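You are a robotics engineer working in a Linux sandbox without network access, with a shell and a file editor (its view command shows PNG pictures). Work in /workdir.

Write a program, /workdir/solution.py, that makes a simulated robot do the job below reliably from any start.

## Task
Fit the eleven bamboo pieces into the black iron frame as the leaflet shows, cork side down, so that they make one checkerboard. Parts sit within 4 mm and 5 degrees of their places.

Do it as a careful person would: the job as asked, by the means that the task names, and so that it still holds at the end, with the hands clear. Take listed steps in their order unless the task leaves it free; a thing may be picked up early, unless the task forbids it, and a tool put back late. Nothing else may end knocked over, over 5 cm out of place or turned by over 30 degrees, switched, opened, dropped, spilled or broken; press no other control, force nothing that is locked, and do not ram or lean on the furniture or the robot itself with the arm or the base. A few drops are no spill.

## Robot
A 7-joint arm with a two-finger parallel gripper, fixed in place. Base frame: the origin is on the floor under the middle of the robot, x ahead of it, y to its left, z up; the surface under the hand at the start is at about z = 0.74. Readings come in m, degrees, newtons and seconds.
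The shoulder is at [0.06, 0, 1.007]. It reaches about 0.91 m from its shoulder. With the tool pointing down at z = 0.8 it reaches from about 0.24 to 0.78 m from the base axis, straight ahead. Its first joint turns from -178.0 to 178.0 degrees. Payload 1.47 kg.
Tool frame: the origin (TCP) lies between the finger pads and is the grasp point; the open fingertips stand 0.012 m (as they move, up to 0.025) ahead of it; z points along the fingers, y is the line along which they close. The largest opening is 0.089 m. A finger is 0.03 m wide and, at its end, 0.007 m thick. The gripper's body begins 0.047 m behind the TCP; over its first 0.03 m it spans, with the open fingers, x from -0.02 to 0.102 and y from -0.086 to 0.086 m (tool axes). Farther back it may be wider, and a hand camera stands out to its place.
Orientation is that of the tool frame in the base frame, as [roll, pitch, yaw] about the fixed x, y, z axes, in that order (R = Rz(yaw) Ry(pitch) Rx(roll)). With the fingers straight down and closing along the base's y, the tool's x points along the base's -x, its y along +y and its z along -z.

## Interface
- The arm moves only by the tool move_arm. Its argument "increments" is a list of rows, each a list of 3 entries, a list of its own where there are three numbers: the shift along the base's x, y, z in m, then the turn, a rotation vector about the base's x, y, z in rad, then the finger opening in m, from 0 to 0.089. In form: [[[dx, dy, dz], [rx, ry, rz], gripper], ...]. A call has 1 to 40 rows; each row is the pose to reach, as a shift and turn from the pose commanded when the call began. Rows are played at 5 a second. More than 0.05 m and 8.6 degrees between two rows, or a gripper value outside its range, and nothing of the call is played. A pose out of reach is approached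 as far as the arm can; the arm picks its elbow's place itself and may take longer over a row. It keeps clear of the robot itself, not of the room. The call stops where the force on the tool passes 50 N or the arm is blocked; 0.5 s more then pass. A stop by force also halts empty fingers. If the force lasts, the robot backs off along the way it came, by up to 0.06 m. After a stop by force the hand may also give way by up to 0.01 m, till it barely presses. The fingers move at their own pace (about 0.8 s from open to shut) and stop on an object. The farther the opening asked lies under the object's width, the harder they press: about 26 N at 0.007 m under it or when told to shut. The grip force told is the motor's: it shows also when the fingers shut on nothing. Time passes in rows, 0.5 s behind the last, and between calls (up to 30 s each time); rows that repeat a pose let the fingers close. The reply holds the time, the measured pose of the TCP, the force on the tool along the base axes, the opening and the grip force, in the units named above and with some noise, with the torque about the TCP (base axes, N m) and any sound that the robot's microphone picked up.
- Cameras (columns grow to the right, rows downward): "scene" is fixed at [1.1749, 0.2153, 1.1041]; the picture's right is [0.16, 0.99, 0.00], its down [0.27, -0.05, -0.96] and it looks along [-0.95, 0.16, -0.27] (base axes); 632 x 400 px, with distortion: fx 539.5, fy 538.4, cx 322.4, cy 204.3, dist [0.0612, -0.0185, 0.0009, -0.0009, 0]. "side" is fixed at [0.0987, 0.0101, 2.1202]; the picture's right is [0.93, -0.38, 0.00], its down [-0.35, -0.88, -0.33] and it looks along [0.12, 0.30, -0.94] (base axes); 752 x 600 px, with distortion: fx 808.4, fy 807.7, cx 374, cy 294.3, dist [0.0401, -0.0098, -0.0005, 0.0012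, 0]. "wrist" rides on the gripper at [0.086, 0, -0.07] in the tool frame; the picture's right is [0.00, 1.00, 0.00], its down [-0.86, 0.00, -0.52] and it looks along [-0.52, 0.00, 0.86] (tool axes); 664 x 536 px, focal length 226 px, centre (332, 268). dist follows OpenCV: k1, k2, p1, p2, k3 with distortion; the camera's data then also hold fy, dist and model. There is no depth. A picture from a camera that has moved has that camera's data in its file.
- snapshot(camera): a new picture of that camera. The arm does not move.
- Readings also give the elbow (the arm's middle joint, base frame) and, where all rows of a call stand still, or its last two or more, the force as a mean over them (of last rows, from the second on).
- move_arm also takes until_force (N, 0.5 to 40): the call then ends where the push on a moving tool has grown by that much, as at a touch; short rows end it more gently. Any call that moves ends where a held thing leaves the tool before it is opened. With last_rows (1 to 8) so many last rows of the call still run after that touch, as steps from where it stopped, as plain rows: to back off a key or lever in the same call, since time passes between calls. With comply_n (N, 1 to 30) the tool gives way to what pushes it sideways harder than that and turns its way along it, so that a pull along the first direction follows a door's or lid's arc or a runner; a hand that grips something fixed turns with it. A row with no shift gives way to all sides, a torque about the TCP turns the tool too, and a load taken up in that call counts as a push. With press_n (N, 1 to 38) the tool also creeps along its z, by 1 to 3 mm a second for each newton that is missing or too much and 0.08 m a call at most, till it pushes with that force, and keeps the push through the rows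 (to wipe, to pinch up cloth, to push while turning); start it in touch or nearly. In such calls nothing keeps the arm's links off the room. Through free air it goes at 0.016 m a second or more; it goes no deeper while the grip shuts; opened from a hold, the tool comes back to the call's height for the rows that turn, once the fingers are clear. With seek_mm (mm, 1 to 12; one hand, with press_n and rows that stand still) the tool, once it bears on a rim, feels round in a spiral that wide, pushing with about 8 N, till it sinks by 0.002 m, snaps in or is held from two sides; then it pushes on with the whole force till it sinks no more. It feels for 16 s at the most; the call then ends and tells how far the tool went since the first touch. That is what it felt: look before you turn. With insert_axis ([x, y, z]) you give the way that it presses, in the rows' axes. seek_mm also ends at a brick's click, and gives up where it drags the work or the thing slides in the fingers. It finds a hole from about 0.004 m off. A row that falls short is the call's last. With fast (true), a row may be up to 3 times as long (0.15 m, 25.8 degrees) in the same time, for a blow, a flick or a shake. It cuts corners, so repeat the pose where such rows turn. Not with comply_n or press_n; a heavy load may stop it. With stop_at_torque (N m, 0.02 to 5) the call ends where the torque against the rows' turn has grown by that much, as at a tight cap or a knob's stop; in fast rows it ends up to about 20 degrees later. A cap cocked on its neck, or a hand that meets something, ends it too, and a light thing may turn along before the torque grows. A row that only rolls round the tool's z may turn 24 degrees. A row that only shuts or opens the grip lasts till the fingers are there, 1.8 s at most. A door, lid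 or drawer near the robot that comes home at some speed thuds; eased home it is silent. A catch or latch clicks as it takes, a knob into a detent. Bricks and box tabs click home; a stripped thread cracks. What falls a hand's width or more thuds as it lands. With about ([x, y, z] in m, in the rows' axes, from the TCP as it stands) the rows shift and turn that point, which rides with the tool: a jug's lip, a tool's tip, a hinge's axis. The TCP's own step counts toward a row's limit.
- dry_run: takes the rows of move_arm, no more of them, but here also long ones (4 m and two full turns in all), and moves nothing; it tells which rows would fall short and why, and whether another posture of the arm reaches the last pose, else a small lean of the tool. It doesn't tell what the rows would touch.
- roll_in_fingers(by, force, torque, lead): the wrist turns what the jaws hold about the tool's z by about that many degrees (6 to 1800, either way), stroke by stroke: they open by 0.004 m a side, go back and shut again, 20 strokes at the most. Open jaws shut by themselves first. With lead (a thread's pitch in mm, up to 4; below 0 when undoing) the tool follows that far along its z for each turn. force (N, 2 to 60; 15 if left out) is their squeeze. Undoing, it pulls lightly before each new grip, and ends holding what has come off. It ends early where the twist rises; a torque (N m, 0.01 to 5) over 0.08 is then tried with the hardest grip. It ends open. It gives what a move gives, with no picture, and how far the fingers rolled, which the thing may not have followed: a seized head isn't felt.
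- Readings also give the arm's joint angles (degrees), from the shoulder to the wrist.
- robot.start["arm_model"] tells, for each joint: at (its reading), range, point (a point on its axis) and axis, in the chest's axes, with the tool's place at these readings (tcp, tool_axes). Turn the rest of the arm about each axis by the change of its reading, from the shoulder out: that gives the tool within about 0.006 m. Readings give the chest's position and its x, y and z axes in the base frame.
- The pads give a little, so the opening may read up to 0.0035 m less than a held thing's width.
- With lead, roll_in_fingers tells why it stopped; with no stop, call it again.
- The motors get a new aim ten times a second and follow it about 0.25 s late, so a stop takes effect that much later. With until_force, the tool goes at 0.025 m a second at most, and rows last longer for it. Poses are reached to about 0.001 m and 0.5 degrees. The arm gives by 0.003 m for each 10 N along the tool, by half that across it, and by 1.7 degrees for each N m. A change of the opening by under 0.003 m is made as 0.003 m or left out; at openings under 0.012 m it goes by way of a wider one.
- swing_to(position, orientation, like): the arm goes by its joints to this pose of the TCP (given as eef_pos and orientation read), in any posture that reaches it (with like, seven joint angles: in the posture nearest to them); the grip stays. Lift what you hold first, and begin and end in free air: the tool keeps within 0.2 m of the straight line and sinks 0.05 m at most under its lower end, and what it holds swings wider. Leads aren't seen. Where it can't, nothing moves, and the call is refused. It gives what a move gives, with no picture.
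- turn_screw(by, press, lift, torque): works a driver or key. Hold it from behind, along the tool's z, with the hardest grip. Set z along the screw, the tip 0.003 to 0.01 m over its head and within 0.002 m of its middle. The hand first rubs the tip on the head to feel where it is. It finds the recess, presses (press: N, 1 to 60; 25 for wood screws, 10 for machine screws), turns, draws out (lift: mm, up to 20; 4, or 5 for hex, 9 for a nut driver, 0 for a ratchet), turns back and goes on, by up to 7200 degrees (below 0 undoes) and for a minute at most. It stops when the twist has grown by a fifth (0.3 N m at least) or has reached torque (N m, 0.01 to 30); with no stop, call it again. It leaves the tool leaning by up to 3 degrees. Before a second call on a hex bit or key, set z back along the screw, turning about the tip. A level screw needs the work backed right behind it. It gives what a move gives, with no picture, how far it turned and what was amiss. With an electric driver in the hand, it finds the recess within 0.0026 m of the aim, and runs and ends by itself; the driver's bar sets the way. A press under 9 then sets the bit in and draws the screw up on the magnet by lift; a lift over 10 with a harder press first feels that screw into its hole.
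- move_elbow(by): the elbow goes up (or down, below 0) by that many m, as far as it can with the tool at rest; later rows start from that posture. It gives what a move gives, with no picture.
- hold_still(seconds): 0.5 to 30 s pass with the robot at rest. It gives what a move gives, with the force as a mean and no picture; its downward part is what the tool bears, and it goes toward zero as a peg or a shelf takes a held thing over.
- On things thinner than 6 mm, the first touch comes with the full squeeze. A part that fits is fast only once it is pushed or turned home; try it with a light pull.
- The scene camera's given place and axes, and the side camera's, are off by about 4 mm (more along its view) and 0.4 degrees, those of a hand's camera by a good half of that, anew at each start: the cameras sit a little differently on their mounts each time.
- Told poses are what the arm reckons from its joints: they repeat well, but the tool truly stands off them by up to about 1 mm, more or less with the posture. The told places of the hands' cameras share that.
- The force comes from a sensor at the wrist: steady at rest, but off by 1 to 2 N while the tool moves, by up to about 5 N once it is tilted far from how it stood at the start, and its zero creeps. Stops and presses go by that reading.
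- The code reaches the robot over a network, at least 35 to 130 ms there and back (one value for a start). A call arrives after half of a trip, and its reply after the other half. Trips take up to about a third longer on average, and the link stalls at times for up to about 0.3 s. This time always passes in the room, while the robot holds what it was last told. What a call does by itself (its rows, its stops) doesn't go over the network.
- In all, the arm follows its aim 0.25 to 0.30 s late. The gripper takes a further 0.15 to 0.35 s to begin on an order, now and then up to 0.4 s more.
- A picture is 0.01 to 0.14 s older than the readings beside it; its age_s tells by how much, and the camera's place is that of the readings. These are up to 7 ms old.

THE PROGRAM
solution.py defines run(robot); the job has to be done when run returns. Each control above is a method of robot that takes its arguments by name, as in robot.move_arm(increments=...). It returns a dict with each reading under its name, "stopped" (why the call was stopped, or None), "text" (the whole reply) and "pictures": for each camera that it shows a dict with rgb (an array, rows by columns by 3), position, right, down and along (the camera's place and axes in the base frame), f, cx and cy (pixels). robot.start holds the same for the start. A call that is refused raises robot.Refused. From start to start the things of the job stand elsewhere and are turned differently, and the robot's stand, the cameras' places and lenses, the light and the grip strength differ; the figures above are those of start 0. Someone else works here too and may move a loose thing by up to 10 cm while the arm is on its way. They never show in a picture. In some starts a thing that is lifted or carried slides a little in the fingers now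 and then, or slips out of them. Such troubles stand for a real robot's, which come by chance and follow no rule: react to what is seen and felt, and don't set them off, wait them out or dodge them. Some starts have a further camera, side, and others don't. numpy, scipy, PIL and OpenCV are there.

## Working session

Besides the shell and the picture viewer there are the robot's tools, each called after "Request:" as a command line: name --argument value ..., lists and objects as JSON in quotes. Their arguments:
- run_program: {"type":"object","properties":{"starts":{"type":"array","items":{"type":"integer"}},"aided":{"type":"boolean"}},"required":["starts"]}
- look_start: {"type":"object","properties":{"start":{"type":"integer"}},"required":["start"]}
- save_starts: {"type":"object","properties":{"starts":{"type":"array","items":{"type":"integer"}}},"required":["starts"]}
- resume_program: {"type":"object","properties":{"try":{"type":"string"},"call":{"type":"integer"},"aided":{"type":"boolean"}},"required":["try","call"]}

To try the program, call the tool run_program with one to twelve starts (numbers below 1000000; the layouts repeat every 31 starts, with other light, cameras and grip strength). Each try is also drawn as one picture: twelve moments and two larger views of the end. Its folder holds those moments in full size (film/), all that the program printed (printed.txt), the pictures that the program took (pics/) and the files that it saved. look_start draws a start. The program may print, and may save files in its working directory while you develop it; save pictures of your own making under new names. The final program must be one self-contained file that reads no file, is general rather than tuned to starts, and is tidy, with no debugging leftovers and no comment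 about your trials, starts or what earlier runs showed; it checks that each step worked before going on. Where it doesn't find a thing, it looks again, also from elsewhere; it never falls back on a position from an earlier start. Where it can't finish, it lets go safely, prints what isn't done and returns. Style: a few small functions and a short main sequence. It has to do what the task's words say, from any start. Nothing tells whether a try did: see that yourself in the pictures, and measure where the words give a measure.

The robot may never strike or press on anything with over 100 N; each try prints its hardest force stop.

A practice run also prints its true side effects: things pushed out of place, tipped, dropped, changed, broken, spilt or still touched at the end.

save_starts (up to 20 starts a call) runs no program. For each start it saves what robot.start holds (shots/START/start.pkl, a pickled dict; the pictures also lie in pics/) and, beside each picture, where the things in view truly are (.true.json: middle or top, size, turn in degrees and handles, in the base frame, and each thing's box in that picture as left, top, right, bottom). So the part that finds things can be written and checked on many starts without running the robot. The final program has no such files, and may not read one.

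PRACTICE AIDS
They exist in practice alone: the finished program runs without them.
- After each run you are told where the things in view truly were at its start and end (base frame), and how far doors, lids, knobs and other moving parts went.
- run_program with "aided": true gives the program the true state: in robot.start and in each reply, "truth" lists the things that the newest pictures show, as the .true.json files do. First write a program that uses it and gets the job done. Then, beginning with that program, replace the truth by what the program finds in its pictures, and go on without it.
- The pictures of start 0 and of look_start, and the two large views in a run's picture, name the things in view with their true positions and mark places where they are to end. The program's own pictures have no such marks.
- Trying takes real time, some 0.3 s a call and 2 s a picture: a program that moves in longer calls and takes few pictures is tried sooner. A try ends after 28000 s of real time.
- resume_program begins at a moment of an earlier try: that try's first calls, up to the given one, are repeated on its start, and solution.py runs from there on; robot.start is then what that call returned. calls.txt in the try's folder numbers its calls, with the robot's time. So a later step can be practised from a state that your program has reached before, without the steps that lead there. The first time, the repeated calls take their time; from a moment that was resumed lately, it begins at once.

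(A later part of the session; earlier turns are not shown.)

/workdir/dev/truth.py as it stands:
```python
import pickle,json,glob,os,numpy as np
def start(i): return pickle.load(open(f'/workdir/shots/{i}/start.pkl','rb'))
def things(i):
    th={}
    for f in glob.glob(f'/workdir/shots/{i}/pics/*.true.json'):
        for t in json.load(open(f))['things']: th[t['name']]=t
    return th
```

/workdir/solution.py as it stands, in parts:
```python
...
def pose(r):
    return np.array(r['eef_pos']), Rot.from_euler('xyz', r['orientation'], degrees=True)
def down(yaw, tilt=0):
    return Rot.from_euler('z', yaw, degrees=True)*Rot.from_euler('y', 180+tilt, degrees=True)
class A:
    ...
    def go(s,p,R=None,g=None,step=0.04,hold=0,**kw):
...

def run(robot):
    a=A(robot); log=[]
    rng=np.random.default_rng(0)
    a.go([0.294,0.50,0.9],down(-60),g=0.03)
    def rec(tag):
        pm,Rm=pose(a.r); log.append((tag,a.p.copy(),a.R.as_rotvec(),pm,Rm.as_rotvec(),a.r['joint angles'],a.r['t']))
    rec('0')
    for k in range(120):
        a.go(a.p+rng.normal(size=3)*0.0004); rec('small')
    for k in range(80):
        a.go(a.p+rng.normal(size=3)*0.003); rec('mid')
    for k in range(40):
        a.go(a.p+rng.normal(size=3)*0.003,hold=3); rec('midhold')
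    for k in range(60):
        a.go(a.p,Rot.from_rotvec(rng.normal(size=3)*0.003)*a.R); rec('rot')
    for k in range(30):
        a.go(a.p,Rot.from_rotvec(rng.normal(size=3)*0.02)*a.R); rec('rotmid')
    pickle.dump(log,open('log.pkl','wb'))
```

```bash
cd /workdir; cat > dev/plot.py <<'E'
import cv2,numpy as np
def scatter(x,y,xr,yr,w=520,h=300,title=''):
    im=np.full((h,w,3),255,np.uint8)
    X=lambda v:int((v-xr[0])/(xr[1]-xr[0])*(w-1)); Y=lambda v:int((1-(v-yr[0])/(yr[1]-yr[0]))*(h-1))
    for t in np.linspace(*xr,9): cv2.line(im,(X(t),0),(X(t),h),(225,225,225)); cv2.putText(im,'%.3g'%t,(X(t),h-4),0,0.35,(0,0,0))
    for t in np.linspace(*yr,7): cv2.line(im,(0,Y(t)),(w,Y(t)),(225,225,225)); cv2.putText(im,'%.3g'%t,(2,Y(t)),0,0.35,(0,0,0))
    for a,b in zip(x,y):
        if np.isfinite(a) and np.isfinite(b): cv2.circle(im,(X(a),Y(b)),2,(200,0,0),-1)
    cv2.putText(im,title,(40,15),0,0.5,(0,0,200)); return im
E
cd dev; python3 - <<'E'
import pickle,glob,numpy as np,cv2
from plot import *
L=pickle.load(open(sorted(glob.glob('../runs/*/log.pkl'))[-1],'rb'))
C=np.array([l[1] for l in L])*1e3; M=np.array([l[3] for l in L])*1e3
n=241
rows=[]
rows.append(np.hstack([scatter(np.arange(len(L)),(M-C)[:,k],(0,340),(-1.5,1.5),title='err vs index %d'%k) for k in range(3)]))
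rows.append(np.hstack([scatter(np.diff(C[:,k])[121:240],(M-C)[122:241,k],(-8,8),(-1.5,1.5),title='err vs step') for k in range(3)]))
rows.append(np.hstack([scatter(np.arange(len(L)),M[:,k]%1,(0,340),(-.25,1.25),title='mod 1') for k in range(3)]))
cv2.imwrite('g.png',np.vstack(rows))
E
```

```text
(no output)
```

View /workdir/dev/g.png

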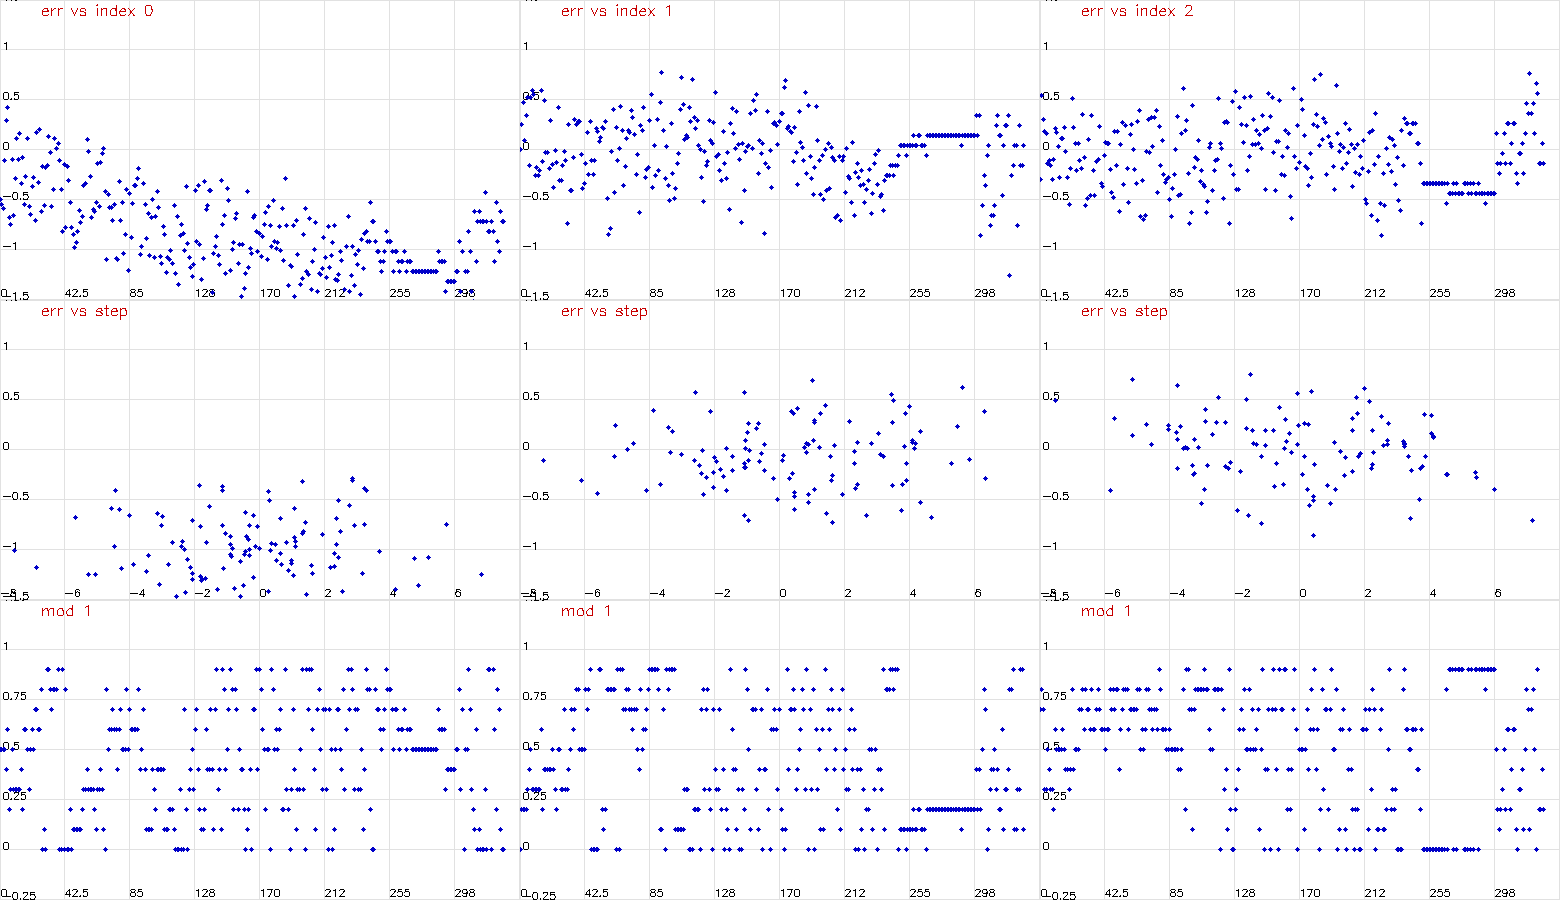

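```bash
cd /workdir; python3 - <<'E'
s=open('solution.py').read()
s=s[:s.index('def run')]+'''
def run(robot):
    a=A(robot)
    np.set_printoptions(suppress=True,linewidth=200)
    a.go([0.294,0.50,0.9],down(-60),g=0.03)
    p0,R0=pose(a.r)
    for A_,rot in ((0.002,1.0),(0.003,1.5),(0.004,2),(0.006,3),(0.01,4)):
      for pat in (0,1):
        out=[]
        for k in range(10):
            d=0.0002 if k>=4 else 0
            d*= 1 if pat==0 else -1
            ex=[[A_,A_,0],[0,0,np.radians(rot)],0.03]
            rows=[ex]*(1+pat)+[[[d,d,0],[0,0,np.radians(d*500)],0.03]]
            r=robot.move_arm(increments=rows)
            p,R=pose(r)
            out.append(list((p-p0)[:2]*1e3)+[np.degrees((R*R0.inv()).as_rotvec()[2])])
        print(A_,pat); print(np.round(out,1).T)
'''
open('solution.py','w').write(s)
E
```

```text
(no output)
```

Request:
run_program --starts '[0]'

```text
start 0: the program ran to its end; ended at 113 s after 101 calls; force stops 0; side effects: none; picture: runs/007_start0/film.png
truly, at the start (base frame, m): iron frame middle [0.294, 0.52, 0.749], turned -1.0 degrees; long bamboo piece middle [0.137, 0.344, 0.75], turned -122.0 degrees; square bamboo piece middle [0.214, 0.284, 0.75], turned 126.0 degrees; corner bamboo piece middle [0.346, 0.301, 0.75], turned -33.0 degrees; hooked bamboo piece middle [0.481, 0.332, 0.75], turned -168.0 degrees; stepped bamboo piece middle [0.455, 0.547, 0.75], turned 9.0 degrees; tee bamboo piece middle [0.139, 0.512, 0.75], turned -83.0 degrees; notched bamboo piece middle [0.535, 0.466, 0.75], turned 12.0 degrees; thick bamboo piece middle [0.135, 0.591, 0.75], turned 173.0 degrees; zigzag bamboo piece middle [0.006, 0.577, 0.75], turned -66.0 degrees; angle bamboo piece middle [0.584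, 0.377, 0.75], turned -162.0 degrees; crooked bamboo piece middle [0.047, 0.376, 0.75], turned 73.0 degrees
truly, at the end (base frame, m): iron frame middle [0.294, 0.52, 0.749], turned -1.0 degrees; long bamboo piece middle [0.137, 0.344, 0.75], turned -122.0 degrees; square bamboo piece middle [0.214, 0.284, 0.75], turned 126.0 degrees; corner bamboo piece middle [0.346, 0.301, 0.75], turned -33.0 degrees; hooked bamboo piece middle [0.481, 0.332, 0.75], turned -168.0 degrees; stepped bamboo piece middle [0.455, 0.547, 0.75], turned 9.0 degrees; tee bamboo piece middle [0.139, 0.512, 0.75], turned -83.0 degrees; notched bamboo piece middle [0.535, 0.466, 0.75], turned 12.0 degrees; thick bamboo piece middle [0.135, 0.591, 0.75], turned 173.0 degrees; zigzag bamboo piece middle [0.006, 0.577, 0.75], turned -66.0 degrees; angle bamboo piece middle [0.584, 0.377, 0.75], turned -162.0 degrees; crooked bamboo piece middle [0.047, 0.376, 0.75], turned 73.0 degrees; leaflet middle [0.31, 0.737, 0.873], turned 0.0 degrees; corn holder middle [-0.066, 0.47, 0.749], turned 160.0 degrees; corn holder middle [-0.107, 0.566, 0.749], turned -165.0 degrees
0.002 0
[[-0.3 -0.4 -0.1  0.   0.5  0.5  0.7  0.7  0.5  1. ]
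 [ 0.2  0.  -0.5 -0.2  0.2 -0.1 -0.1  1.   1.1  1.5]
 [ 0.4  0.4  0.4  0.3  0.3  0.5  0.5  0.7  0.7  0.7]]
0.002 1
[[ 1.1  1.8  1.8  1.5  0.5  0.7  0.7  0.3  0.1 -0.3]
 [ 0.6  0.9  0.8  0.8  1.1  0.8  0.7 -0.1 -0.4 -0.4]
 [ 1.   1.   1.   1.   1.   0.7  0.7  0.5  0.4  0.4]]
0.003 0
[[ 0.  -0.3 -0.1  0.2  0.2  0.7  0.5  0.7  0.9  1.3]
 [-0.6 -0.4 -0.2 -0.2  0.3  0.5 -0.1  0.8  0.2  1. ]
 [ 0.3  0.5  0.5  0.4  0.3  0.4  0.5  0.5  0.8  0.8]]
0.003 1
[[ 1.3  1.8  1.8  1.8  0.8  0.9  0.5  0.4  0.7 -0.2]
 [ 0.8  1.4  1.1  1.   0.8  0.9  0.1  0.2  0.   0. ]
 [ 0.9  0.8  0.8  0.9  0.6  0.7  0.7  0.3  0.4  0.4]]
0.004 0
[[ 0.   0.1  0.1 -0.2  0.1  0.6  0.5  0.9  0.9  1.4]
 [ 0.1 -0.2 -0.5 -0.2  0.1  0.3  0.4  0.4  0.7  1.3]
 [ 0.3  0.3  0.3  0.3  0.4  0.7  0.6  0.6  1.   0.9]]
0.004 1
[[ 1.5  1.4  1.3  1.1  1.3  1.2  1.1  1.   0.1  0.1]
 [ 1.5  1.3  1.1  0.9  1.2  0.2  0.5  0.2  0.1 -0.2]
 [ 1.1  1.1  1.2  1.2  0.9  0.7  0.6  0.6  0.5  0.4]]
0.006 0
[[-0.1  0.  -0.2  0.3  0.2  0.8  0.9  1.5  1.4  1.7]
 [-0.6 -0.1  0.2 -0.6 -0.3 -0.3 -0.1  1.   0.8  1.3]
 [ 0.3  0.2  0.3  0.2  0.5  0.5  0.5  0.8  0.9  0.8]]
0.006 1
[[ 1.6  1.5  1.7  1.5  0.7  0.7  0.4  0.7  0.3  0.1]
 [ 1.3  0.8  1.4  1.   0.9  0.2  0.8 -0.3 -0.4 -0.1]
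 [ 1.1  1.   0.7  0.8  0.8  0.7  0.5  0.5  0.3  0.4]]
0.01 0
[[ 0.  -0.1  0.6  0.6  0.6  0.7  0.5  0.9  1.   1.3]
 [-0.2 -0.2 -0.6 -0.1 -0.2  0.2  0.3  0.7  0.6  0.7]
 [ 0.4  0.3  0.2  0.1  0.3  0.6  0.6  0.6  0.7  1. ]]
0.01 1
[[ 1.2  0.8  0.6  0.9  1.2  1.1  0.4  0.6 -0.4  0.1]
 [ 0.9  0.7  0.9  0.3  0.5  0.3  0.  -0.5 -0.2 -0.7]
 [ 1.   1.   1.   1.   1.   0.6  0.6  0.6  0.2  0.3]]
```

```bash
cd /workdir
cd dev; cat > col.py <<'E'
from truth import *
from plot import *
import cv2
LAY=["12233444","11223454","61723355","66788A5B","77788ABB","9999AABB"]
NAMES=dict(zip("123456789AB","stepped zigzag crooked notched tee corner angle square long hooked thick".split()))
def cells(k):
    rc=np.array([(r,c) for r in range(6) for c in range(8) if LAY[r][c]==k])
    xy=np.c_[rc[:,1],-rc[:,0]]*0.021
    return xy-(xy.min(0)+xy.max(0))/2,(rc.sum(1)%2==1)
def proj(p,P):
    d=P-p['position']; z=d@p['along']; return np.c_[p['cx']+p['f']*(d@p['right'])/z,p['cy']+p['f']*(d@p['down'])/z]
if __name__=='__main__':
  ims=[]
  for i in list(range(34))+[62]:
    s=start(i); th=things(i); p=s['pictures']['wrist']; im=cv2.blur(p['rgb'].astype('f4'),(3,3))
    L=[];D=[]
    for k,n in NAMES.items():
        t=th[n+' bamboo piece']; xy,li=cells(k); a=np.radians(t['yaw']); R=np.array([[np.cos(a),-np.sin(a)],[np.sin(a),np.cos(a)]])
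        P=np.c_[xy@R.T+t['centre'][:2],np.full(len(xy),.76)]
        for (u,v),l in zip(proj(p,P),li):
            if 0<u<660 and 0<v<300: (L if l else D).append(im[int(v),int(u)])
    if not L: continue
    L=np.array(L);D=np.array(D)
    f=lambda A:np.c_[np.log(A[:,0]/A[:,1]),np.log(A[:,0]/A[:,2])]
    fr=th['iron frame']; tb=[im[int(v),int(u)] for u,v in proj(p,np.array([[fr['centre'][0]+.12*np.cos(a),fr['centre'][1]+.12*np.sin(a),.74] for a in np.arange(20)])) if 0<u<660 and 0<v<300]
    body=im[460:520,250:420].reshape(-1,3).mean(0)
    T=np.median(tb,0) if tb else np.ones(3)
    print(i,len(L),'T',T.round(),f(T[None]).round(2)[0],'body',f(body[None]).round(2)[0],'L',np.median(L,0).round(),np.percentile(f(L),[5,95],0).T.round(2).tolist(),'D',np.median(D,0).round(),np.percentile(f(D),[5,95],0).T.round(2).tolist())
E
python3 col.py | sed 's/0000[0-9]*//g; s/9999[0-9]*//g'
```

```text
0 9 T [162. 150. 135.] [0.08 0.19] body [0.13 0.33] L [171. 133.  66.] [[0.23, 0.33], [0.74, 1.09]] D [97. 70. 42.] [[0.27, 0.47], [0.54, 1.53]]
1 11 T [162. 148. 127.] [0.09 0.25] body [0.13 0.3 ] L [161. 123.  60.] [[0.25, 0.33], [0.92, 1.14]] D [98. 66. 30.] [[0.37, 0.42], [1.09, 1.18]]
2 9 T [188. 168. 139.] [0.11 0.31] body [0.14 0.39] L [140. 102.  46.] [[0.27, 0.37], [0.98, 1.31]] D [79. 50. 22.] [[0.42, 0.48], [1.2, 1.39]]
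3 15 T [150. 134. 114.] [0.11 0.28] body [0.15 0.38] L [151. 110.  52.] [[0.25, 0.36], [0.83, 1.18]] D [92. 60. 27.] [[0.35, 0.48], [0.84, 1.29]]
4 10 T [1. 1. 1.] [0. 0.] body [0.16 0.42] L [175. 128.  58.] [[0.28, 0.34], [1.02, 1.18]] D [100.  65.  32.] [[0.41, 0.45], [1.05, 1.34]]
5 12 T [137. 117. 102.] [0.16 0.3 ] body [0.13 0.31] L [154. 120.  62.] [[0.23, 0.35], [0.84, 1.2]] D [96. 64. 33.] [[0.31, 0.46], [0.71, 1.23]]
6 16 T [164. 153. 135.] [0.07 0.2 ] body [0.08 0.25] L [156. 125.  69.] [[0.19, 0.32], [0.75, 1.1]] D [97. 68. 34.] [[0.33, 0.41], [0.91, 1.29]]
7 14 T [154. 140. 120.] [0.1  0.25] body [0.1  0.32] L [191. 153.  79.] [[0.2, 0.32], [0.76, 1.1]] D [116.  81.  45.] [[0.28, 0.4], [0.67, 1.11]]
8 14 T [155. 138. 114.] [0.11 0.31] body [0.14 0.37] L [122.  88.  39.] [[0.28, 0.35], [1.0, 1.29]] D [76. 48. 18.] [[0.37, 0.49], [0.91, 1.58]]
9 1 T [1. 1. 1.] [0. 0.] body [0.08 0.27] L [158. 126.  62.] [[0.22, 0.22], [0.93, 0.93]] D [108.  76.  38.] [[0.35, 0.36], [1.01, 1.12]]
10 13 T [184. 168. 145.] [0.09 0.24] body [0.12 0.33] L [182. 135.  63.] [[0.24, 0.32], [0.87, 1.12]] D [102.  71.  35.] [[0.35, 0.44], [0.85, 1.34]]
11 14 T [177. 174. 160.] [0.02 0.1 ] body [0.06 0.22] L [187. 152.  75.] [[0.16, 0.23], [0.74, 0.99]] D [115.  83.  42.] [[0.32, 0.39], [0.87, 1.12]]
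12 15 T [152. 133. 110.] [0.13 0.32] body [0.15 0.35] L [155. 116.  59.] [[0.27, 0.36], [0.89, 1.21]] D [95. 64. 37.] [[0.36, 0.47], [0.88, 1.3]]
13 20 T [202. 188. 162.] [0.07 0.22] body [0.08 0.25] L [208. 165.  82.] [[0.22, 0.31], [0.8, 1.07]] D [123.  84.  44.] [[0.27, 0.38], [0.61, 1.17]]
14 7 T [152. 135. 116.] [0.12 0.28] body [0.16 0.38] L [167. 127.  64.] [[0.27, 0.38], [0.86, 1.24]] D [94. 63. 32.] [[0.32, 0.5], [0.67, 1.5]]
15 13 T [142. 125. 109.] [0.13 0.27] body [0.15 0.36] L [147. 106.  51.] [[0.27, 0.36], [0.94, 1.13]] D [87. 56. 25.] [[0.42, 0.48], [1.14, 1.31]]
16 15 T [200. 182. 169.] [0.09 0.17] body [0.12 0.25] L [202. 158.  86.] [[0.23, 0.35], [0.74, 1.04]] D [106.  71.  40.] [[0.33, 0.44], [0.7, 1.19]]
17 9 T [158. 140. 118.] [0.12 0.29] body [0.13 0.33] L [146. 108.  47.] [[0.29, 0.34], [1.03, 1.19]] D [84. 55. 24.] [[0.41, 0.47], [1.11, 1.37]]
18 16 T [166. 154. 131.] [0.07 0.24] body [0.1  0.31] L [146. 111.  51.] [[0.23, 0.31], [0.83, 1.16]] D [95. 64. 27.] [[0.25, 0.45], [0.55, 1.42]]
19 8 T [1. 1. 1.] [0. 0.] body [0.13 0.37] L [136. 103.  49.] [[0.26, 0.32], [1.0, 1.12]] D [77. 52. 27.] [[0.36, 0.45], [0.85, 1.39]]
20 16 T [125. 112. 101.] [0.1  0.21] body [0.15 0.32] L [147. 112.  60.] [[0.25, 0.39], [0.86, 1.25]] D [77. 51. 26.] [[0.4, 0.51], [0.93, 1.39]]
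21 11 T [170. 170. 160.] [-0.    0.06] body [0.05 0.19] L [170. 144.  81.] [[0.16, 0.31], [0.64, 1.08]] D [105.  77.  42.] [[0.26, 0.38], [0.64, 1.02]]
22 10 T [112. 103.  92.] [0.08 0.19] body [0.11 0.28] L [117.  88.  45.] [[0.26, 0.33], [0.8, 1.14]] D [67. 45. 23.] [[0.28, 0.47], [0.56, 1.42]]
23 12 T [188. 162. 136.] [0.15 0.33] body [0.15 0.36] L [223. 162.  77.] [[0.21, 0.35], [0.89, 1.15]] D [134.  85.  38.] [[0.42, 0.46], [1.13, 1.3]]
24 11 T [133. 125. 110.] [0.06 0.19] body [0.09 0.27] L [133. 103.  50.] [[0.22, 0.3], [0.84, 1.13]] D [80. 60. 28.] [[0.27, 0.41], [0.71, 1.29]]
25 13 T [203. 182. 161.] [0.11 0.23] body [0.12 0.28] L [203. 157.  79.] [[0.22, 0.34], [0.76, 1.18]] D [116.  79.  44.] [[0.3, 0.46], [0.67, 1.29]]
26 10 T [1. 1. 1.] [0. 0.] body [0.11 0.29] L [200. 156.  81.] [[0.22, 0.26], [0.8, 1.0]] D [118.  83.  45.] [[0.34, 0.4], [0.88, 1.14]]
27 11 T [187. 171. 146.] [0.09 0.24] body [0.11 0.32] L [157. 120.  59.] [[0.23, 0.31], [0.84, 1.13]] D [103.  69.  39.] [[0.33, 0.41], [0.86, 1.31]]
28 15 T [165. 153. 137.] [0.07 0.19] body [0.11 0.26] L [150. 116.  59.] [[0.2, 0.32], [0.71, 1.14]] D [97. 68. 34.] [[0.26, 0.44], [0.57, 1.31]]
29 13 T [117. 108.  85.] [0.08 0.32] body [0.08 0.29] L [119.  93.  46.] [[0.16, 0.3], [0.68, 1.21]] D [87. 62. 33.] [[0.26, 0.41], [0.71, 1.26]]
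30 12 T [160. 149. 132.] [0.07 0.19] body [0.1  0.33] L [164. 131.  68.] [[0.21, 0.28], [0.73, 1.03]] D [96. 66. 37.] [[0.33, 0.42], [0.8, 1.31]]
31 11 T [139. 132. 114.] [0.06 0.2 ] body [0.09 0.31] L [125.  93.  42.] [[0.22, 0.36], [0.79, 1.29]] D [76. 52. 26.] [[0.27, 0.45], [0.56, 1.35]]
32 19 T [160. 146. 124.] [0.09 0.26] body [0.1  0.24] L [161. 122.  62.] [[0.21, 0.32], [0.79, 1.09]] D [100.  67.  35.] [[0.34, 0.41], [0.84, 1.28]]
33 15 T [150. 140. 121.] [0.07 0.22] body [0.11 0.34] L [137. 102.  46.] [[0.23, 0.38], [0.87, 1.3]] D [74. 48. 22.] [[0.35, 0.45], [1.03, 1.4]]
62 9 T [156. 141. 123.] [0.1  0.24] body [0.14 0.36] L [137.  97.  42.] [[0.27, 0.37], [0.92, 1.3]] D [83. 54. 22.] [[0.34, 0.49], [0.72, 1.49]]
```

```bash
cd /workdir/dev; python3 - <<'E'
import cv2,numpy as np
from truth import *
def feats(rgb):
    im=cv2.GaussianBlur(rgb.astype('f4'),(0,0),0.8)+3
    white=im[460:520,250:420].reshape(-1,3).mean(0)
    l=np.log(im/white)
    s=l[...,0]-l[...,2]; h=l[...,0]-l[...,1]
    return s,h,l[...,1]
rows=[]
for rgb in (cv2.imread('../runs/004_start0/pics/057_wrist.png')[...,::-1],cv2.imread('../runs/004_start0/pics/061_wrist.png')[...,::-1],start(22)['pictures']['wrist']['rgb']):
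    s,h,g=feats(rgb)
    c=lambda a,lo,hi:cv2.applyColorMap(np.clip((a-lo)/(hi-lo)*255,0,255).astype('u1'),cv2.COLORMAP_TURBO)
    rows.append(np.hstack([rgb[...,::-1],c(s,-.2,1.2),c(np.where(s>.35,h-0.15*s,-1),-.1,.3)])[:440])
cv2.imwrite('g.png',np.vstack(rows))
E
```

```text
(no output)
```

View /workdir/dev/g.png

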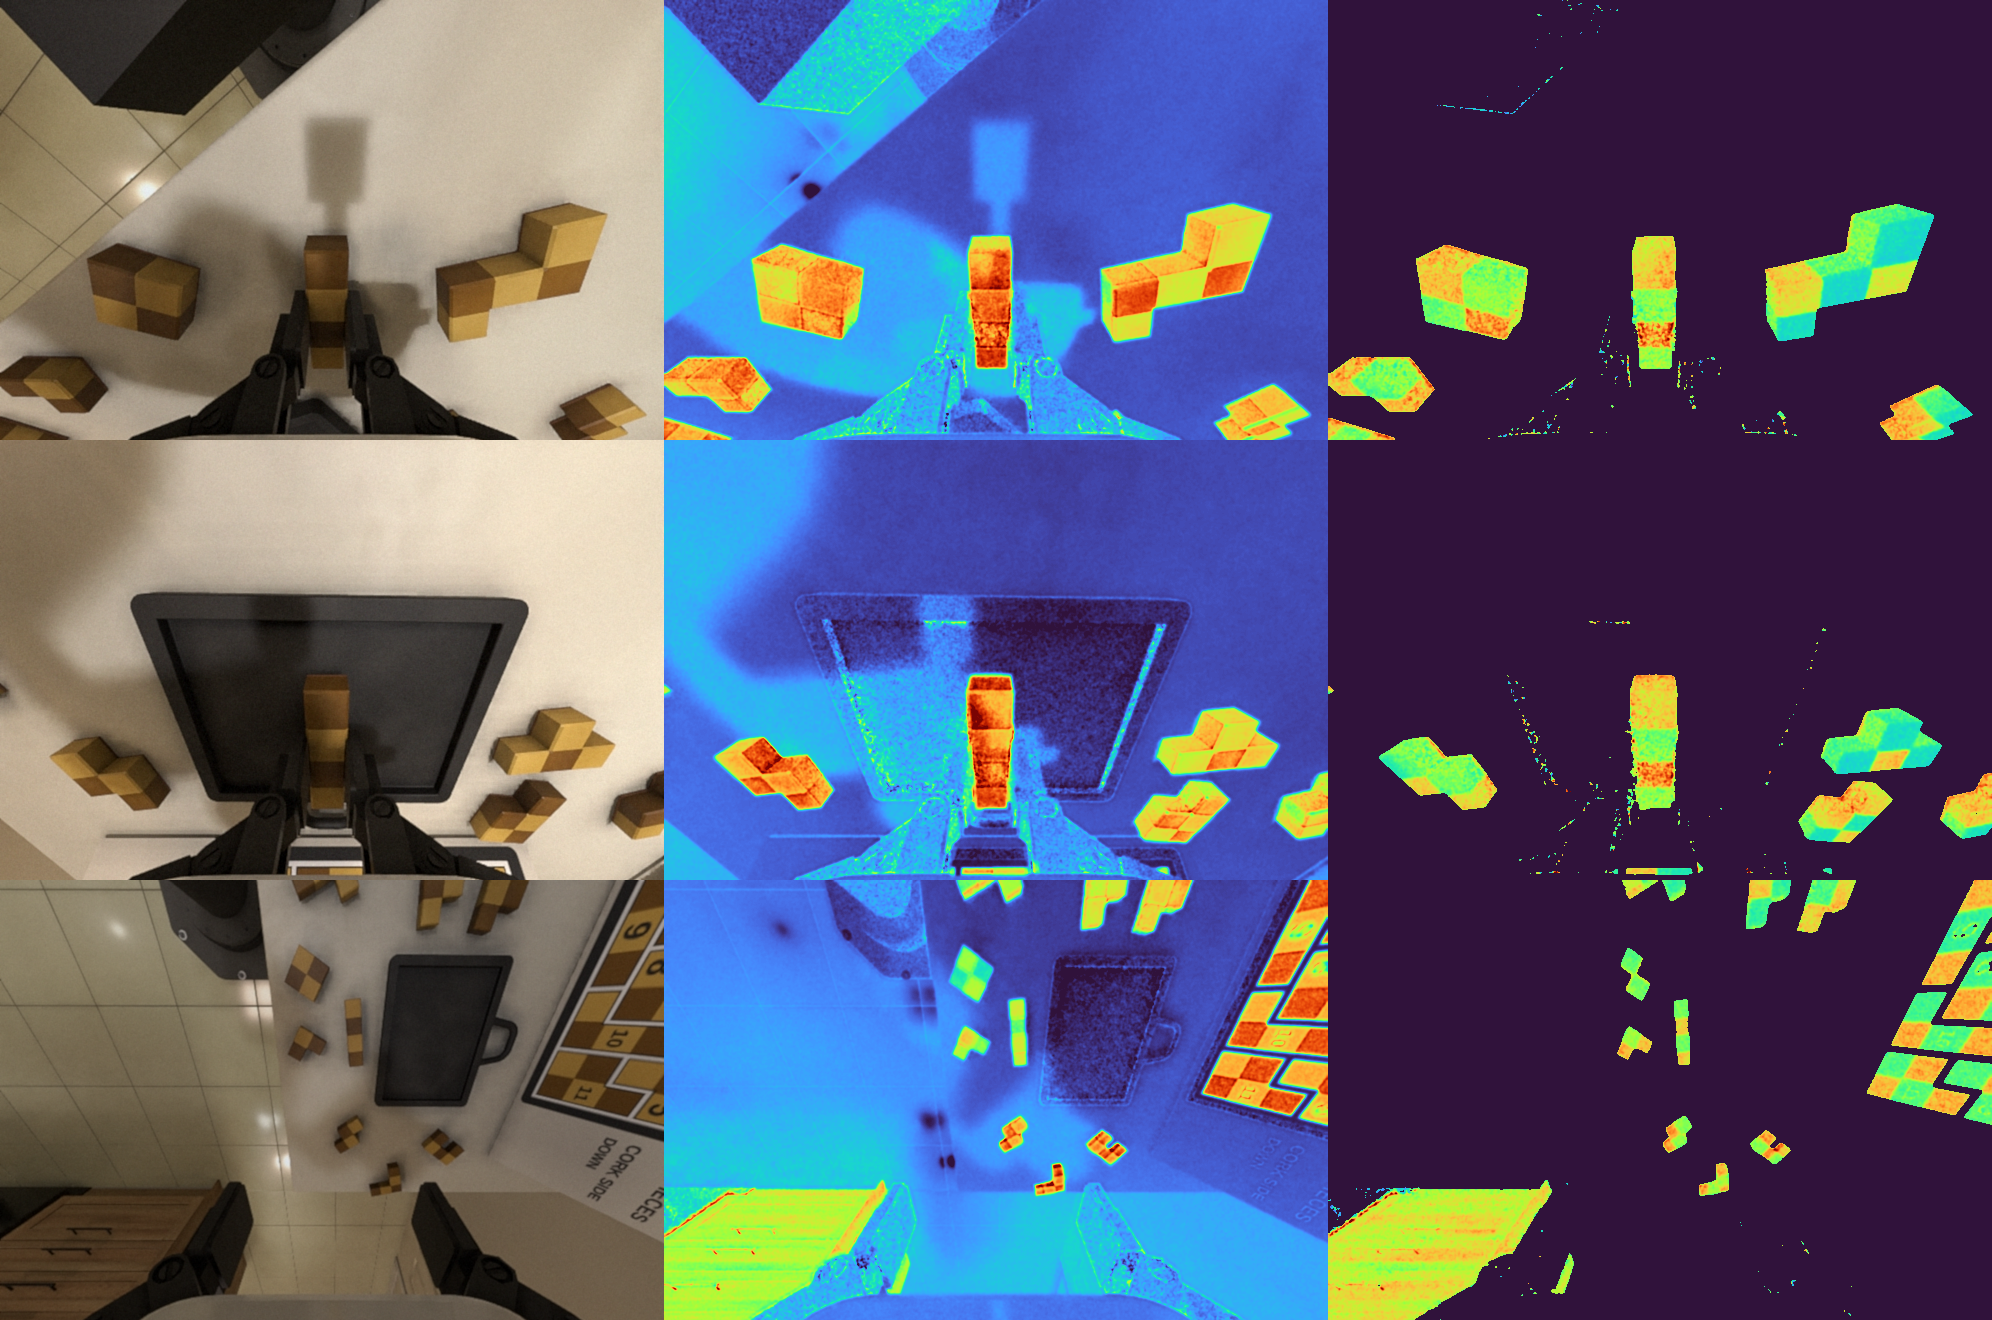

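```bash
cd /workdir; cat > solution.py <<'E'
import numpy as np, pickle
from scipy.spatial.transform import Rotation

SHOULDER = np.array([0.06, 0.0, 1.007])
def hand_pose(xyz, yaw, lean=0.0, roll=0.0):
    T = np.eye(4)
    T[:3, :3] = Rotation.from_euler("ZXY", [yaw, np.pi + roll, lean]).as_matrix()
    T[:3, 3] = xyz
    return T
def wrap(a): return (a + np.pi) % (2 * np.pi) - np.pi
def polar(T):
    yaw, roll, lean = Rotation.from_matrix(T[:3, :3] @ np.diag([1., -1, -1])).as_euler("ZXY")
    x, y = T[:2, 3] - SHOULDER[:2]
    az = np.arctan2(y, x)
    return np.array([np.hypot(x, y), az, T[2, 3], wrap(yaw - az), -lean, roll])
def unpolar(q):
    r, az, z, turn, lean, roll = q
    return hand_pose([SHOULDER[0] + r * np.cos(az), r * np.sin(az), z], az + turn, lean, roll)
class Arm:
    def __init__(s, robot):
        s.robot = robot; s.r = robot.start; s.g = 0.089
    @property
    def pose(s):
        T = np.eye(4); T[:3, 3] = s.r['eef_pos']; T[:3, :3] = Rotation.from_euler('xyz', s.r['orientation'], degrees=True).as_matrix(); return T
    def rows(s, T):
        A = s.pose; a, b = polar(A), polar(T)
        j7 = -np.radians(s.r['joint angles'][6]); a[3] = j7 + wrap(a[3] - j7)
        d = b - a
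        n = int(max(1, np.ceil(max(np.linalg.norm([d[0], d[1] * max(a[0], b[0]), d[2]]) / 0.04, np.degrees(np.linalg.norm([d[1] + d[3], d[4], d[5]])) / 8))))
        out = []
        for k in range(1, n + 1):
            P = unpolar(a + d * k / n)
            out.append([(P[:3, 3] - A[:3, 3]).tolist(), Rotation.from_matrix(P[:3, :3] @ A[:3, :3].T).as_rotvec().tolist(), s.g])
        return out
    def go(s, T):
        while True:
            rows = s.rows(T)
            s.r = s.robot.move_arm(increments=rows[:20] + ([rows[-1]] if len(rows) <= 20 else []))
            if len(rows) <= 20 or s.r['stopped']: break
        print(np.round((s.pose - T)[:3, 3] * 1e3, 1), s.r['joint angles'], s.r['stopped'])
def run(robot):
    a = Arm(robot); log = []
    th = {t['name']: t for t in robot.start['truth']}
    def snap(tag):
        r = robot.snapshot(camera='wrist'); p = dict(r['pictures']['wrist']); log.append((tag, a.pose, a.r['grip_width'], p, r['truth']))
    fr = th['iron frame']; fy = np.radians(fr['yaw']); c = np.array(fr['centre'][:2]) - 0.022 * np.array([-np.sin(fy), np.cos(fy)])
    az = np.arctan2(c[1], c[0] - 0.06)
    for k in (-1, 0, 1):
        a.go(unpolar([0.52, az + k * 0.52, 1.02, 0, np.radians(25), 0]))
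        if k == -1:
            a.r = robot.move_elbow(by=0.3); print(a.r['text'])
        snap('survey')
    r = np.hypot(c[0] - 0.06, c[1]) - 0.03
    a.g = 0.05
    for turn, z, lean in ((0, 0.88, 25), (-100, 0.83, 0), (0, 0.82, 0), (100, 0.83, 0), (160, 0.87, 0)):
        a.go(unpolar([r, az, z, np.radians(turn), np.radians(lean), 0])); snap('cal')
    d = robot.dry_run(increments=a.rows(unpolar([0.78, az, 0.8, 1.5, 0, 0]))); print(d)
    d = robot.dry_run(increments=a.rows(unpolar([0.6, az, 0.8, 1.5, 0, 0]))); print(d)
    n = 0
    for name, t in th.items():
        if 'piece' in name and n < 4:
            q = polar(hand_pose(t['centre'], 0)); 
            if q[0] > 0.68: continue
            n += 1
            a.go(unpolar([q[0], q[1], 0.83, [2.4, 1, 0, -1.5][n - 1], 0, 0])); snap('hover')
    pickle.dump(log, open('log.pkl', 'wb'))
E
python3 -c "
from solution import *
q=np.array([.5,.7,.9,1.,.3,.05]); print(polar(unpolar(q)))"
```

```text
[0.5  0.7  0.9  1.   0.3  0.05]
```

Request:
run_program --starts '[1,5,9,11,12,13,15,17,20,22,24,29]' --aided true

```text
start 1: the program ran to its end; ended at 40 s after 28 calls; force stops 0; side effects: none; picture: runs/008_start1/film.png
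truly, at the start (base frame, m): iron frame middle [0.562, -0.005, 0.749], turned -94.0 degrees; long bamboo piece middle [0.362, -0.038, 0.75], turned -101.0 degrees; square bamboo piece middle [0.37, -0.217, 0.75], turned -164.0 degrees; corner bamboo piece middle [0.638, -0.235, 0.75], turned 153.0 degrees; hooked bamboo piece middle [0.434, 0.144, 0.75], turned -97.0 degrees; stepped bamboo piece middle [0.342, 0.059, 0.75], turned -171.0 degrees; tee bamboo piece middle [0.41, 0.289, 0.75], turned -37.0 degrees; notched bamboo piece middle [0.593, -0.153, 0.75], turned 18.0 degrees; thick bamboo piece middle [0.54, 0.159, 0.75], turned 89.0 degrees; zigzag bamboo piece middle [0.648, 0.264, 0.75], turned -170.0 degrees; angle bamboo piece middle [0.459, -0.176, 0.75], turned -112.0 degrees; crooked bamboo piece middle [0.532, 0.268, 0.75], turned -28.0 degrees; half corn cob middle [0.378, 0.41, 0.762], turned -100.0 degrees; corn holder middle [0.521, 0.366, 0.749], turned 70.0 degrees; half corn cob middle [0.378, 0.59, 0.762], turned -94.0 degrees; corn holder middle [0.504, 0.453, 0.749], turned 30.0 degrees
truly, at the end (base frame, m): iron frame middle [0.562, -0.005, 0.749], turned -94.0 degrees; long bamboo piece middle [0.362, -0.038, 0.75], turned -101.0 degrees; square bamboo piece middle [0.37, -0.217, 0.75], turned -164.0 degrees; corner bamboo piece middle [0.638, -0.235, 0.75], turned 153.0 degrees; hooked bamboo piece middle [0.434, 0.144, 0.75], turned -97.0 degrees; stepped bamboo piece middle [0.342, 0.059, 0.75], turned -171.0 degrees; tee bamboo piece middle [0.41, 0.289, 0.75], turned -37.0 degrees; notched bamboo piece middle [0.593, -0.153, 0.75], turned 18.0 degrees; thick bamboo piece middle [0.54, 0.159, 0.75], turned 89.0 degrees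; zigzag bamboo piece middle [0.648, 0.264, 0.75], turned -170.0 degrees; angle bamboo piece middle [0.459, -0.176, 0.75], turned -112.0 degrees; crooked bamboo piece middle [0.532, 0.268, 0.75], turned -28.0 degrees; corn holder middle [0.521, 0.366, 0.749], turned 70.0 degrees; half corn cob middle [0.378, 0.41, 0.762], turned -100.0 degrees; corn holder middle [0.504, 0.453, 0.749], turned 30.0 degrees; corn holder middle [0.616, 0.407, 0.749], turned 105.0 degrees
oot_top_z': [0.74, 0.757]}, {'name': 'long bamboo piece', 'centre': [0.362, -0.038, 0.75], 'size': [0.083, 0.02, 0.02], 'yaw': -101.0, 'tilt': 0, 'foot_top_z': [0.74, 0.76]}, {'name': 'square bamboo piece', 'centre': [0.37, -0.217, 0.75], 'size': [0.041, 0.041, 0.02], 'yaw': -164.0, 'tilt': 0, 'foot_top_z': [0.74, 0.76]}, {'name': 'corner bamboo piece', 'centre': [0.638, -0.235, 0.75], 'size': [0.041, 0.041, 0.02], 'yaw': 153.0, 'tilt': 0, 'foot_top_z': [0.74, 0.76]}, {'name': 'hooked bamboo piece', 'centre': [0.434, 0.144, 0.75], 'size': [0.041, 0.062, 0.02], 'yaw': -97.0, 'tilt': 0, 'foot_top_z': [0.74, 0.76]}, {'name': 'stepped bamboo piece', 'centre': [0.342, 0.059, 0.75], 'size': [0.041, 0.062, 0.02], 'yaw': -171.0, 'tilt': 0, 'foot_top_z': [0.74, 0.76]}, {'name': 'tee bamboo piece', 'centre': [0.41, 0.289, 0.75], 'size': [0.041, 0.062, 0.02], 'yaw': -37.0, 'tilt': 0, 'foot_top_z': [0.74, 0.76]}, {'name': 'notched bamboo piece', 'centre': [0.593, -0.153, 0.75], 'size': [0.062, 0.041, 0.02], 'yaw': 18.0, 'tilt': 0, 'foot_top_z': [0.74, 0.76]}, {'name': 'thick bamboo piece', 'centre': [0.54, 0.159, 0.75], 'size': [0.041, 0.062, 0.02], 'yaw': 89.0, 'tilt': 0, 'foot_top_z': [0.74, 0.76]}, {'name': 'zigzag bamboo piece', 'centre': [0.648, 0.264, 0.75], 'size': [0.062, 0.062, 0.02], 'yaw': -170.0, 'tilt': 0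, 'foot_top_z': [0.74, 0.76]}, {'name': 'angle bamboo piece', 'centre': [0.459, -0.176, 0.75], 'size': [0.062, 0.062, 0.02], 'yaw': -112.0, 'tilt': 0, 'foot_top_z': [0.74, 0.76]}, {'name': 'crooked bamboo piece', 'centre': [0.532, 0.268, 0.75], 'size': [0.062, 0.062, 0.02], 'yaw': -28.0, 'tilt': 0, 'foot_top_z': [0.74, 0.76]}, {'name': 'leaflet', 'centre': [0.787, -0.01, 0.873], 'size': [0.42, 0.193, 0.265], 'yaw': -90.0, 'tilt': 0, 'foot_top_z': [0.74, 1.005]}, {'name': 'corn holder', 'centre': [0.521, 0.366, 0.749], 'size': [0.018, 0.018, 0.058], 'yaw': 70.0, 'tilt': 90, 'foot_top_z': [0.74, 0.758]}, {'name': 'half corn cob', 'centre': [0.378, 0.41, 0.762], 'size': [0.11, 0.045, 0.045], 'yaw': -100.0, 'tilt': 0, 'foot_top_z': [0.74, 0.785]}, {'name': 'corn holder', 'centre': [0.616, 0.407, 0.749], 'size': [0.018, 0.018, 0.058], 'yaw': 105.0, 'tilt': 90, 'foot_top_z': [0.74, 0.758]}], 'pictures': {}}
[-0.8 -0.  -0.2] [-17.7, -18.6, 11.4, 160.8, 6.1, 37.6, -142.1] None
[0.9 0.4 0.2] [-40.7, -3.5, 5.7, 146.2, 1.1, 37.5, -58.0] None
[0.1 0.2 0. ] [-26.6, 38.0, 5.9, 86.4, -4.7, 55.8, 2.6] None
[-0.6 -0.4  0.1] [7.9, -0.1, 13.2, 142.4, -0.2, 37.4, 86.3] None

start 5: the program ran to its end; ended at 37 s after 27 calls; force stops 0; side effects: none; picture: runs/008_start5/film.png
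truly, at the start (base frame, m): iron frame middle [0.305, 0.517, 0.749], turned 86.0 degrees; long bamboo piece middle [0.055, 0.366, 0.75], turned -51.0 degrees; square bamboo piece middle [0.398, 0.335, 0.75], turned -30.0 degrees; corner bamboo piece middle [0.282, 0.346, 0.75], turned -61.0 degrees; hooked bamboo piece middle [0.2, 0.319, 0.75], turned 178.0 degrees; stepped bamboo piece middle [0.46, 0.494, 0.75], turned 66.0 degrees; tee bamboo piece middle [0.042, 0.558, 0.75], turned -175.0 degrees; notched bamboo piece middle [0.468, 0.578, 0.75], turned -155.0 degrees; thick bamboo piece middle [0.142, 0.547, 0.75], turned 112.0 degrees; zigzag bamboo piece middle [0.02, 0.464, 0.75], turned 109.0 degrees; angle bamboo piece middle [0.517, 0.395, 0.75], turned 90.0 degrees; crooked bamboo piece middle [0.15, 0.408, 0.75], turned 169.0 degrees; half corn cob middle [-0.11, 0.328, 0.762], turned -10.0 degrees; corn holder middle [-0.066, 0.47, 0.749], turned 160.0 degrees
truly, at the end (base frame, m): iron frame middle [0.305, 0.517, 0.749], turned 86.0 degrees; long bamboo piece middle [0.055, 0.366, 0.75], turned -51.0 degrees; square bamboo piece middle [0.398, 0.335, 0.75], turned -30.0 degrees; corner bamboo piece middle [0.282, 0.346, 0.75], turned -61.0 degrees; hooked bamboo piece middle [0.2, 0.319, 0.75], turned 178.0 degrees; stepped bamboo piece middle [0.46, 0.494, 0.75], turned 66.0 degrees; tee bamboo piece middle [0.042, 0.558, 0.75], turned -175.0 degrees; notched bamboo piece middle [0.468, 0.578, 0.75], turned -155.0 degrees; thick bamboo piece middle [0.142, 0.547, 0.75], turned 112.0 degrees; zigzag bamboo piece middle [0.02, 0.464, 0.75], turned 109.0 degrees; angle bamboo piece middle [0.517, 0.395, 0.75], turned 90.0 degrees; crooked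 bamboo piece middle [0.15, 0.408, 0.75], turned 169.0 degrees; half corn cob middle [-0.11, 0.328, 0.762], turned -10.0 degrees; corn holder middle [-0.066, 0.47, 0.749], turned 160.0 degrees; corn holder middle [-0.153, 0.454, 0.749], turned 120.0 degrees; corn holder middle [-0.107, 0.566, 0.749], turned -165.0 degrees
.018, 0.058], 'yaw': 160.0, 'tilt': 90, 'foot_top_z': [0.74, 0.758]}], 'pictures': {}}
{'stopped': None, 'text': 'every row is in reach', 'every row is in reach': '', 'truth': [{'name': 'iron frame', 'centre': [0.305, 0.517, 0.749], 'size': [0.191, 0.193, 0.017], 'yaw': 86.0, 'tilt': 0, 'foot_top_z': [0.74, 0.757]}, {'name': 'long bamboo piece', 'centre': [0.055, 0.366, 0.75], 'size': [0.083, 0.02, 0.02], 'yaw': -51.0, 'tilt': 0, 'foot_top_z': [0.74, 0.76]}, {'name': 'square bamboo piece', 'centre': [0.398, 0.335, 0.75], 'size': [0.041, 0.041, 0.02], 'yaw': -30.0, 'tilt': 0, 'foot_top_z': [0.74, 0.76]}, {'name': 'corner bamboo piece', 'centre': [0.282, 0.346, 0.75], 'size': [0.041, 0.041, 0.02], 'yaw': -61.0, 'tilt': 0, 'foot_top_z': [0.74, 0.76]}, {'name': 'hooked bamboo piece', 'centre': [0.2, 0.319, 0.75], 'size': [0.041, 0.062, 0.02], 'yaw': 178.0, 'tilt': 0, 'foot_top_z': [0.74, 0.76]}, {'name': 'stepped bamboo piece', 'centre': [0.46, 0.494, 0.75], 'size': [0.041, 0.062, 0.02], 'yaw': 66.0, 'tilt': 0, 'foot_top_z': [0.74, 0.76]}, {'name': 'tee bamboo piece', 'centre': [0.042, 0.558, 0.75], 'size': [0.041, 0.062, 0.02], 'yaw': -175.0, 'tilt': 0, 'foot_top_z': [0.74, 0.76]}, {'name': 'notched bamboo piece', 'centre': [0.468, 0.578, 0.75], 'size': [0.062, 0.041, 0.02], 'yaw': -155.0, 'tilt': 0, 'foot_top_z': [0.74, 0.76]}, {'name': 'thick bamboo piece', 'centre': [0.142, 0.547, 0.75], 'size': [0.041, 0.062, 0.02], 'yaw': 112.0, 'tilt': 0, 'foot_top_z':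 [0.74, 0.76]}, {'name': 'zigzag bamboo piece', 'centre': [0.02, 0.464, 0.75], 'size': [0.062, 0.062, 0.02], 'yaw': 109.0, 'tilt': 0, 'foot_top_z': [0.74, 0.76]}, {'name': 'angle bamboo piece', 'centre': [0.517, 0.395, 0.75], 'size': [0.062, 0.062, 0.02], 'yaw': 90.0, 'tilt': 0, 'foot_top_z': [0.74, 0.76]}, {'name': 'crooked bamboo piece', 'centre': [0.15, 0.408, 0.75], 'size': [0.062, 0.062, 0.02], 'yaw': 169.0, 'tilt': 0, 'foot_top_z': [0.74, 0.76]}, {'name': 'leaflet', 'centre': [0.31, 0.737, 0.873], 'size': [0.42, 0.193, 0.265], 'yaw': 0.0, 'tilt': 0, 'foot_top_z': [0.74, 1.005]}, {'name': 'corn holder', 'centre': [-0.066, 0.47, 0.749], 'size': [0.018, 0.018, 0.058], 'yaw': 160.0, 'tilt': 90, 'foot_top_z': [0.74, 0.758]}], 'pictures': {}}
[ 1.  -0.5 -0.7] [30.9, -12.1, 61.1, 149.0, 17.5, 37.8, -150.5] None
[-0.2  0.2  0.7] [10.1, 15.1, 35.4, 125.7, -13.0, 42.5, -48.0] None
[-0.2  0.4  0.1] [19.4, 2.4, 37.9, 139.9, -2.4, 38.1, 1.8] None
[-0.1 -0.8  0. ] [23.1, -13.1, 44.8, 152.4, 14.8, 37.5, 75.0] None

start 9: the program ran to its end; ended at 39 s after 27 calls; force stops 0; side effects: none; picture: runs/008_start9/film.png
truly, at the start (base frame, m): iron frame middle [0.461, 0.573, 0.749], turned 2.0 degrees; long bamboo piece middle [0.292, 0.369, 0.75], turned -85.0 degrees; square bamboo piece middle [0.513, 0.346, 0.75], turned -46.0 degrees; corner bamboo piece middle [0.586, 0.402, 0.75], turned 56.0 degrees; hooked bamboo piece middle [0.188, 0.518, 0.75], turned -87.0 degrees; stepped bamboo piece middle [0.658, 0.602, 0.75], turned -86.0 degrees; tee bamboo piece middle [0.294, 0.515, 0.75], turned 70.0 degrees; notched bamboo piece middle [0.654, 0.528, 0.75], turned 9.0 degrees; thick bamboo piece middle [0.431, 0.385, 0.75], turned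 -57.0 degrees; zigzag bamboo piece middle [0.264, 0.626, 0.75], turned -5.0 degrees; angle bamboo piece middle [0.678, 0.399, 0.75], turned 82.0 degrees; crooked bamboo piece middle [0.19, 0.368, 0.75], turned -58.0 degrees; half corn cob middle [0.04, 0.378, 0.762], turned -10.0 degrees; half corn cob middle [-0.14, 0.378, 0.762], turned -4.0 degrees; corn holder middle [-0.003, 0.504, 0.749], turned 120.0 degrees; corn holder middle [0.084, 0.52, 0.749], turned 160.0 degrees
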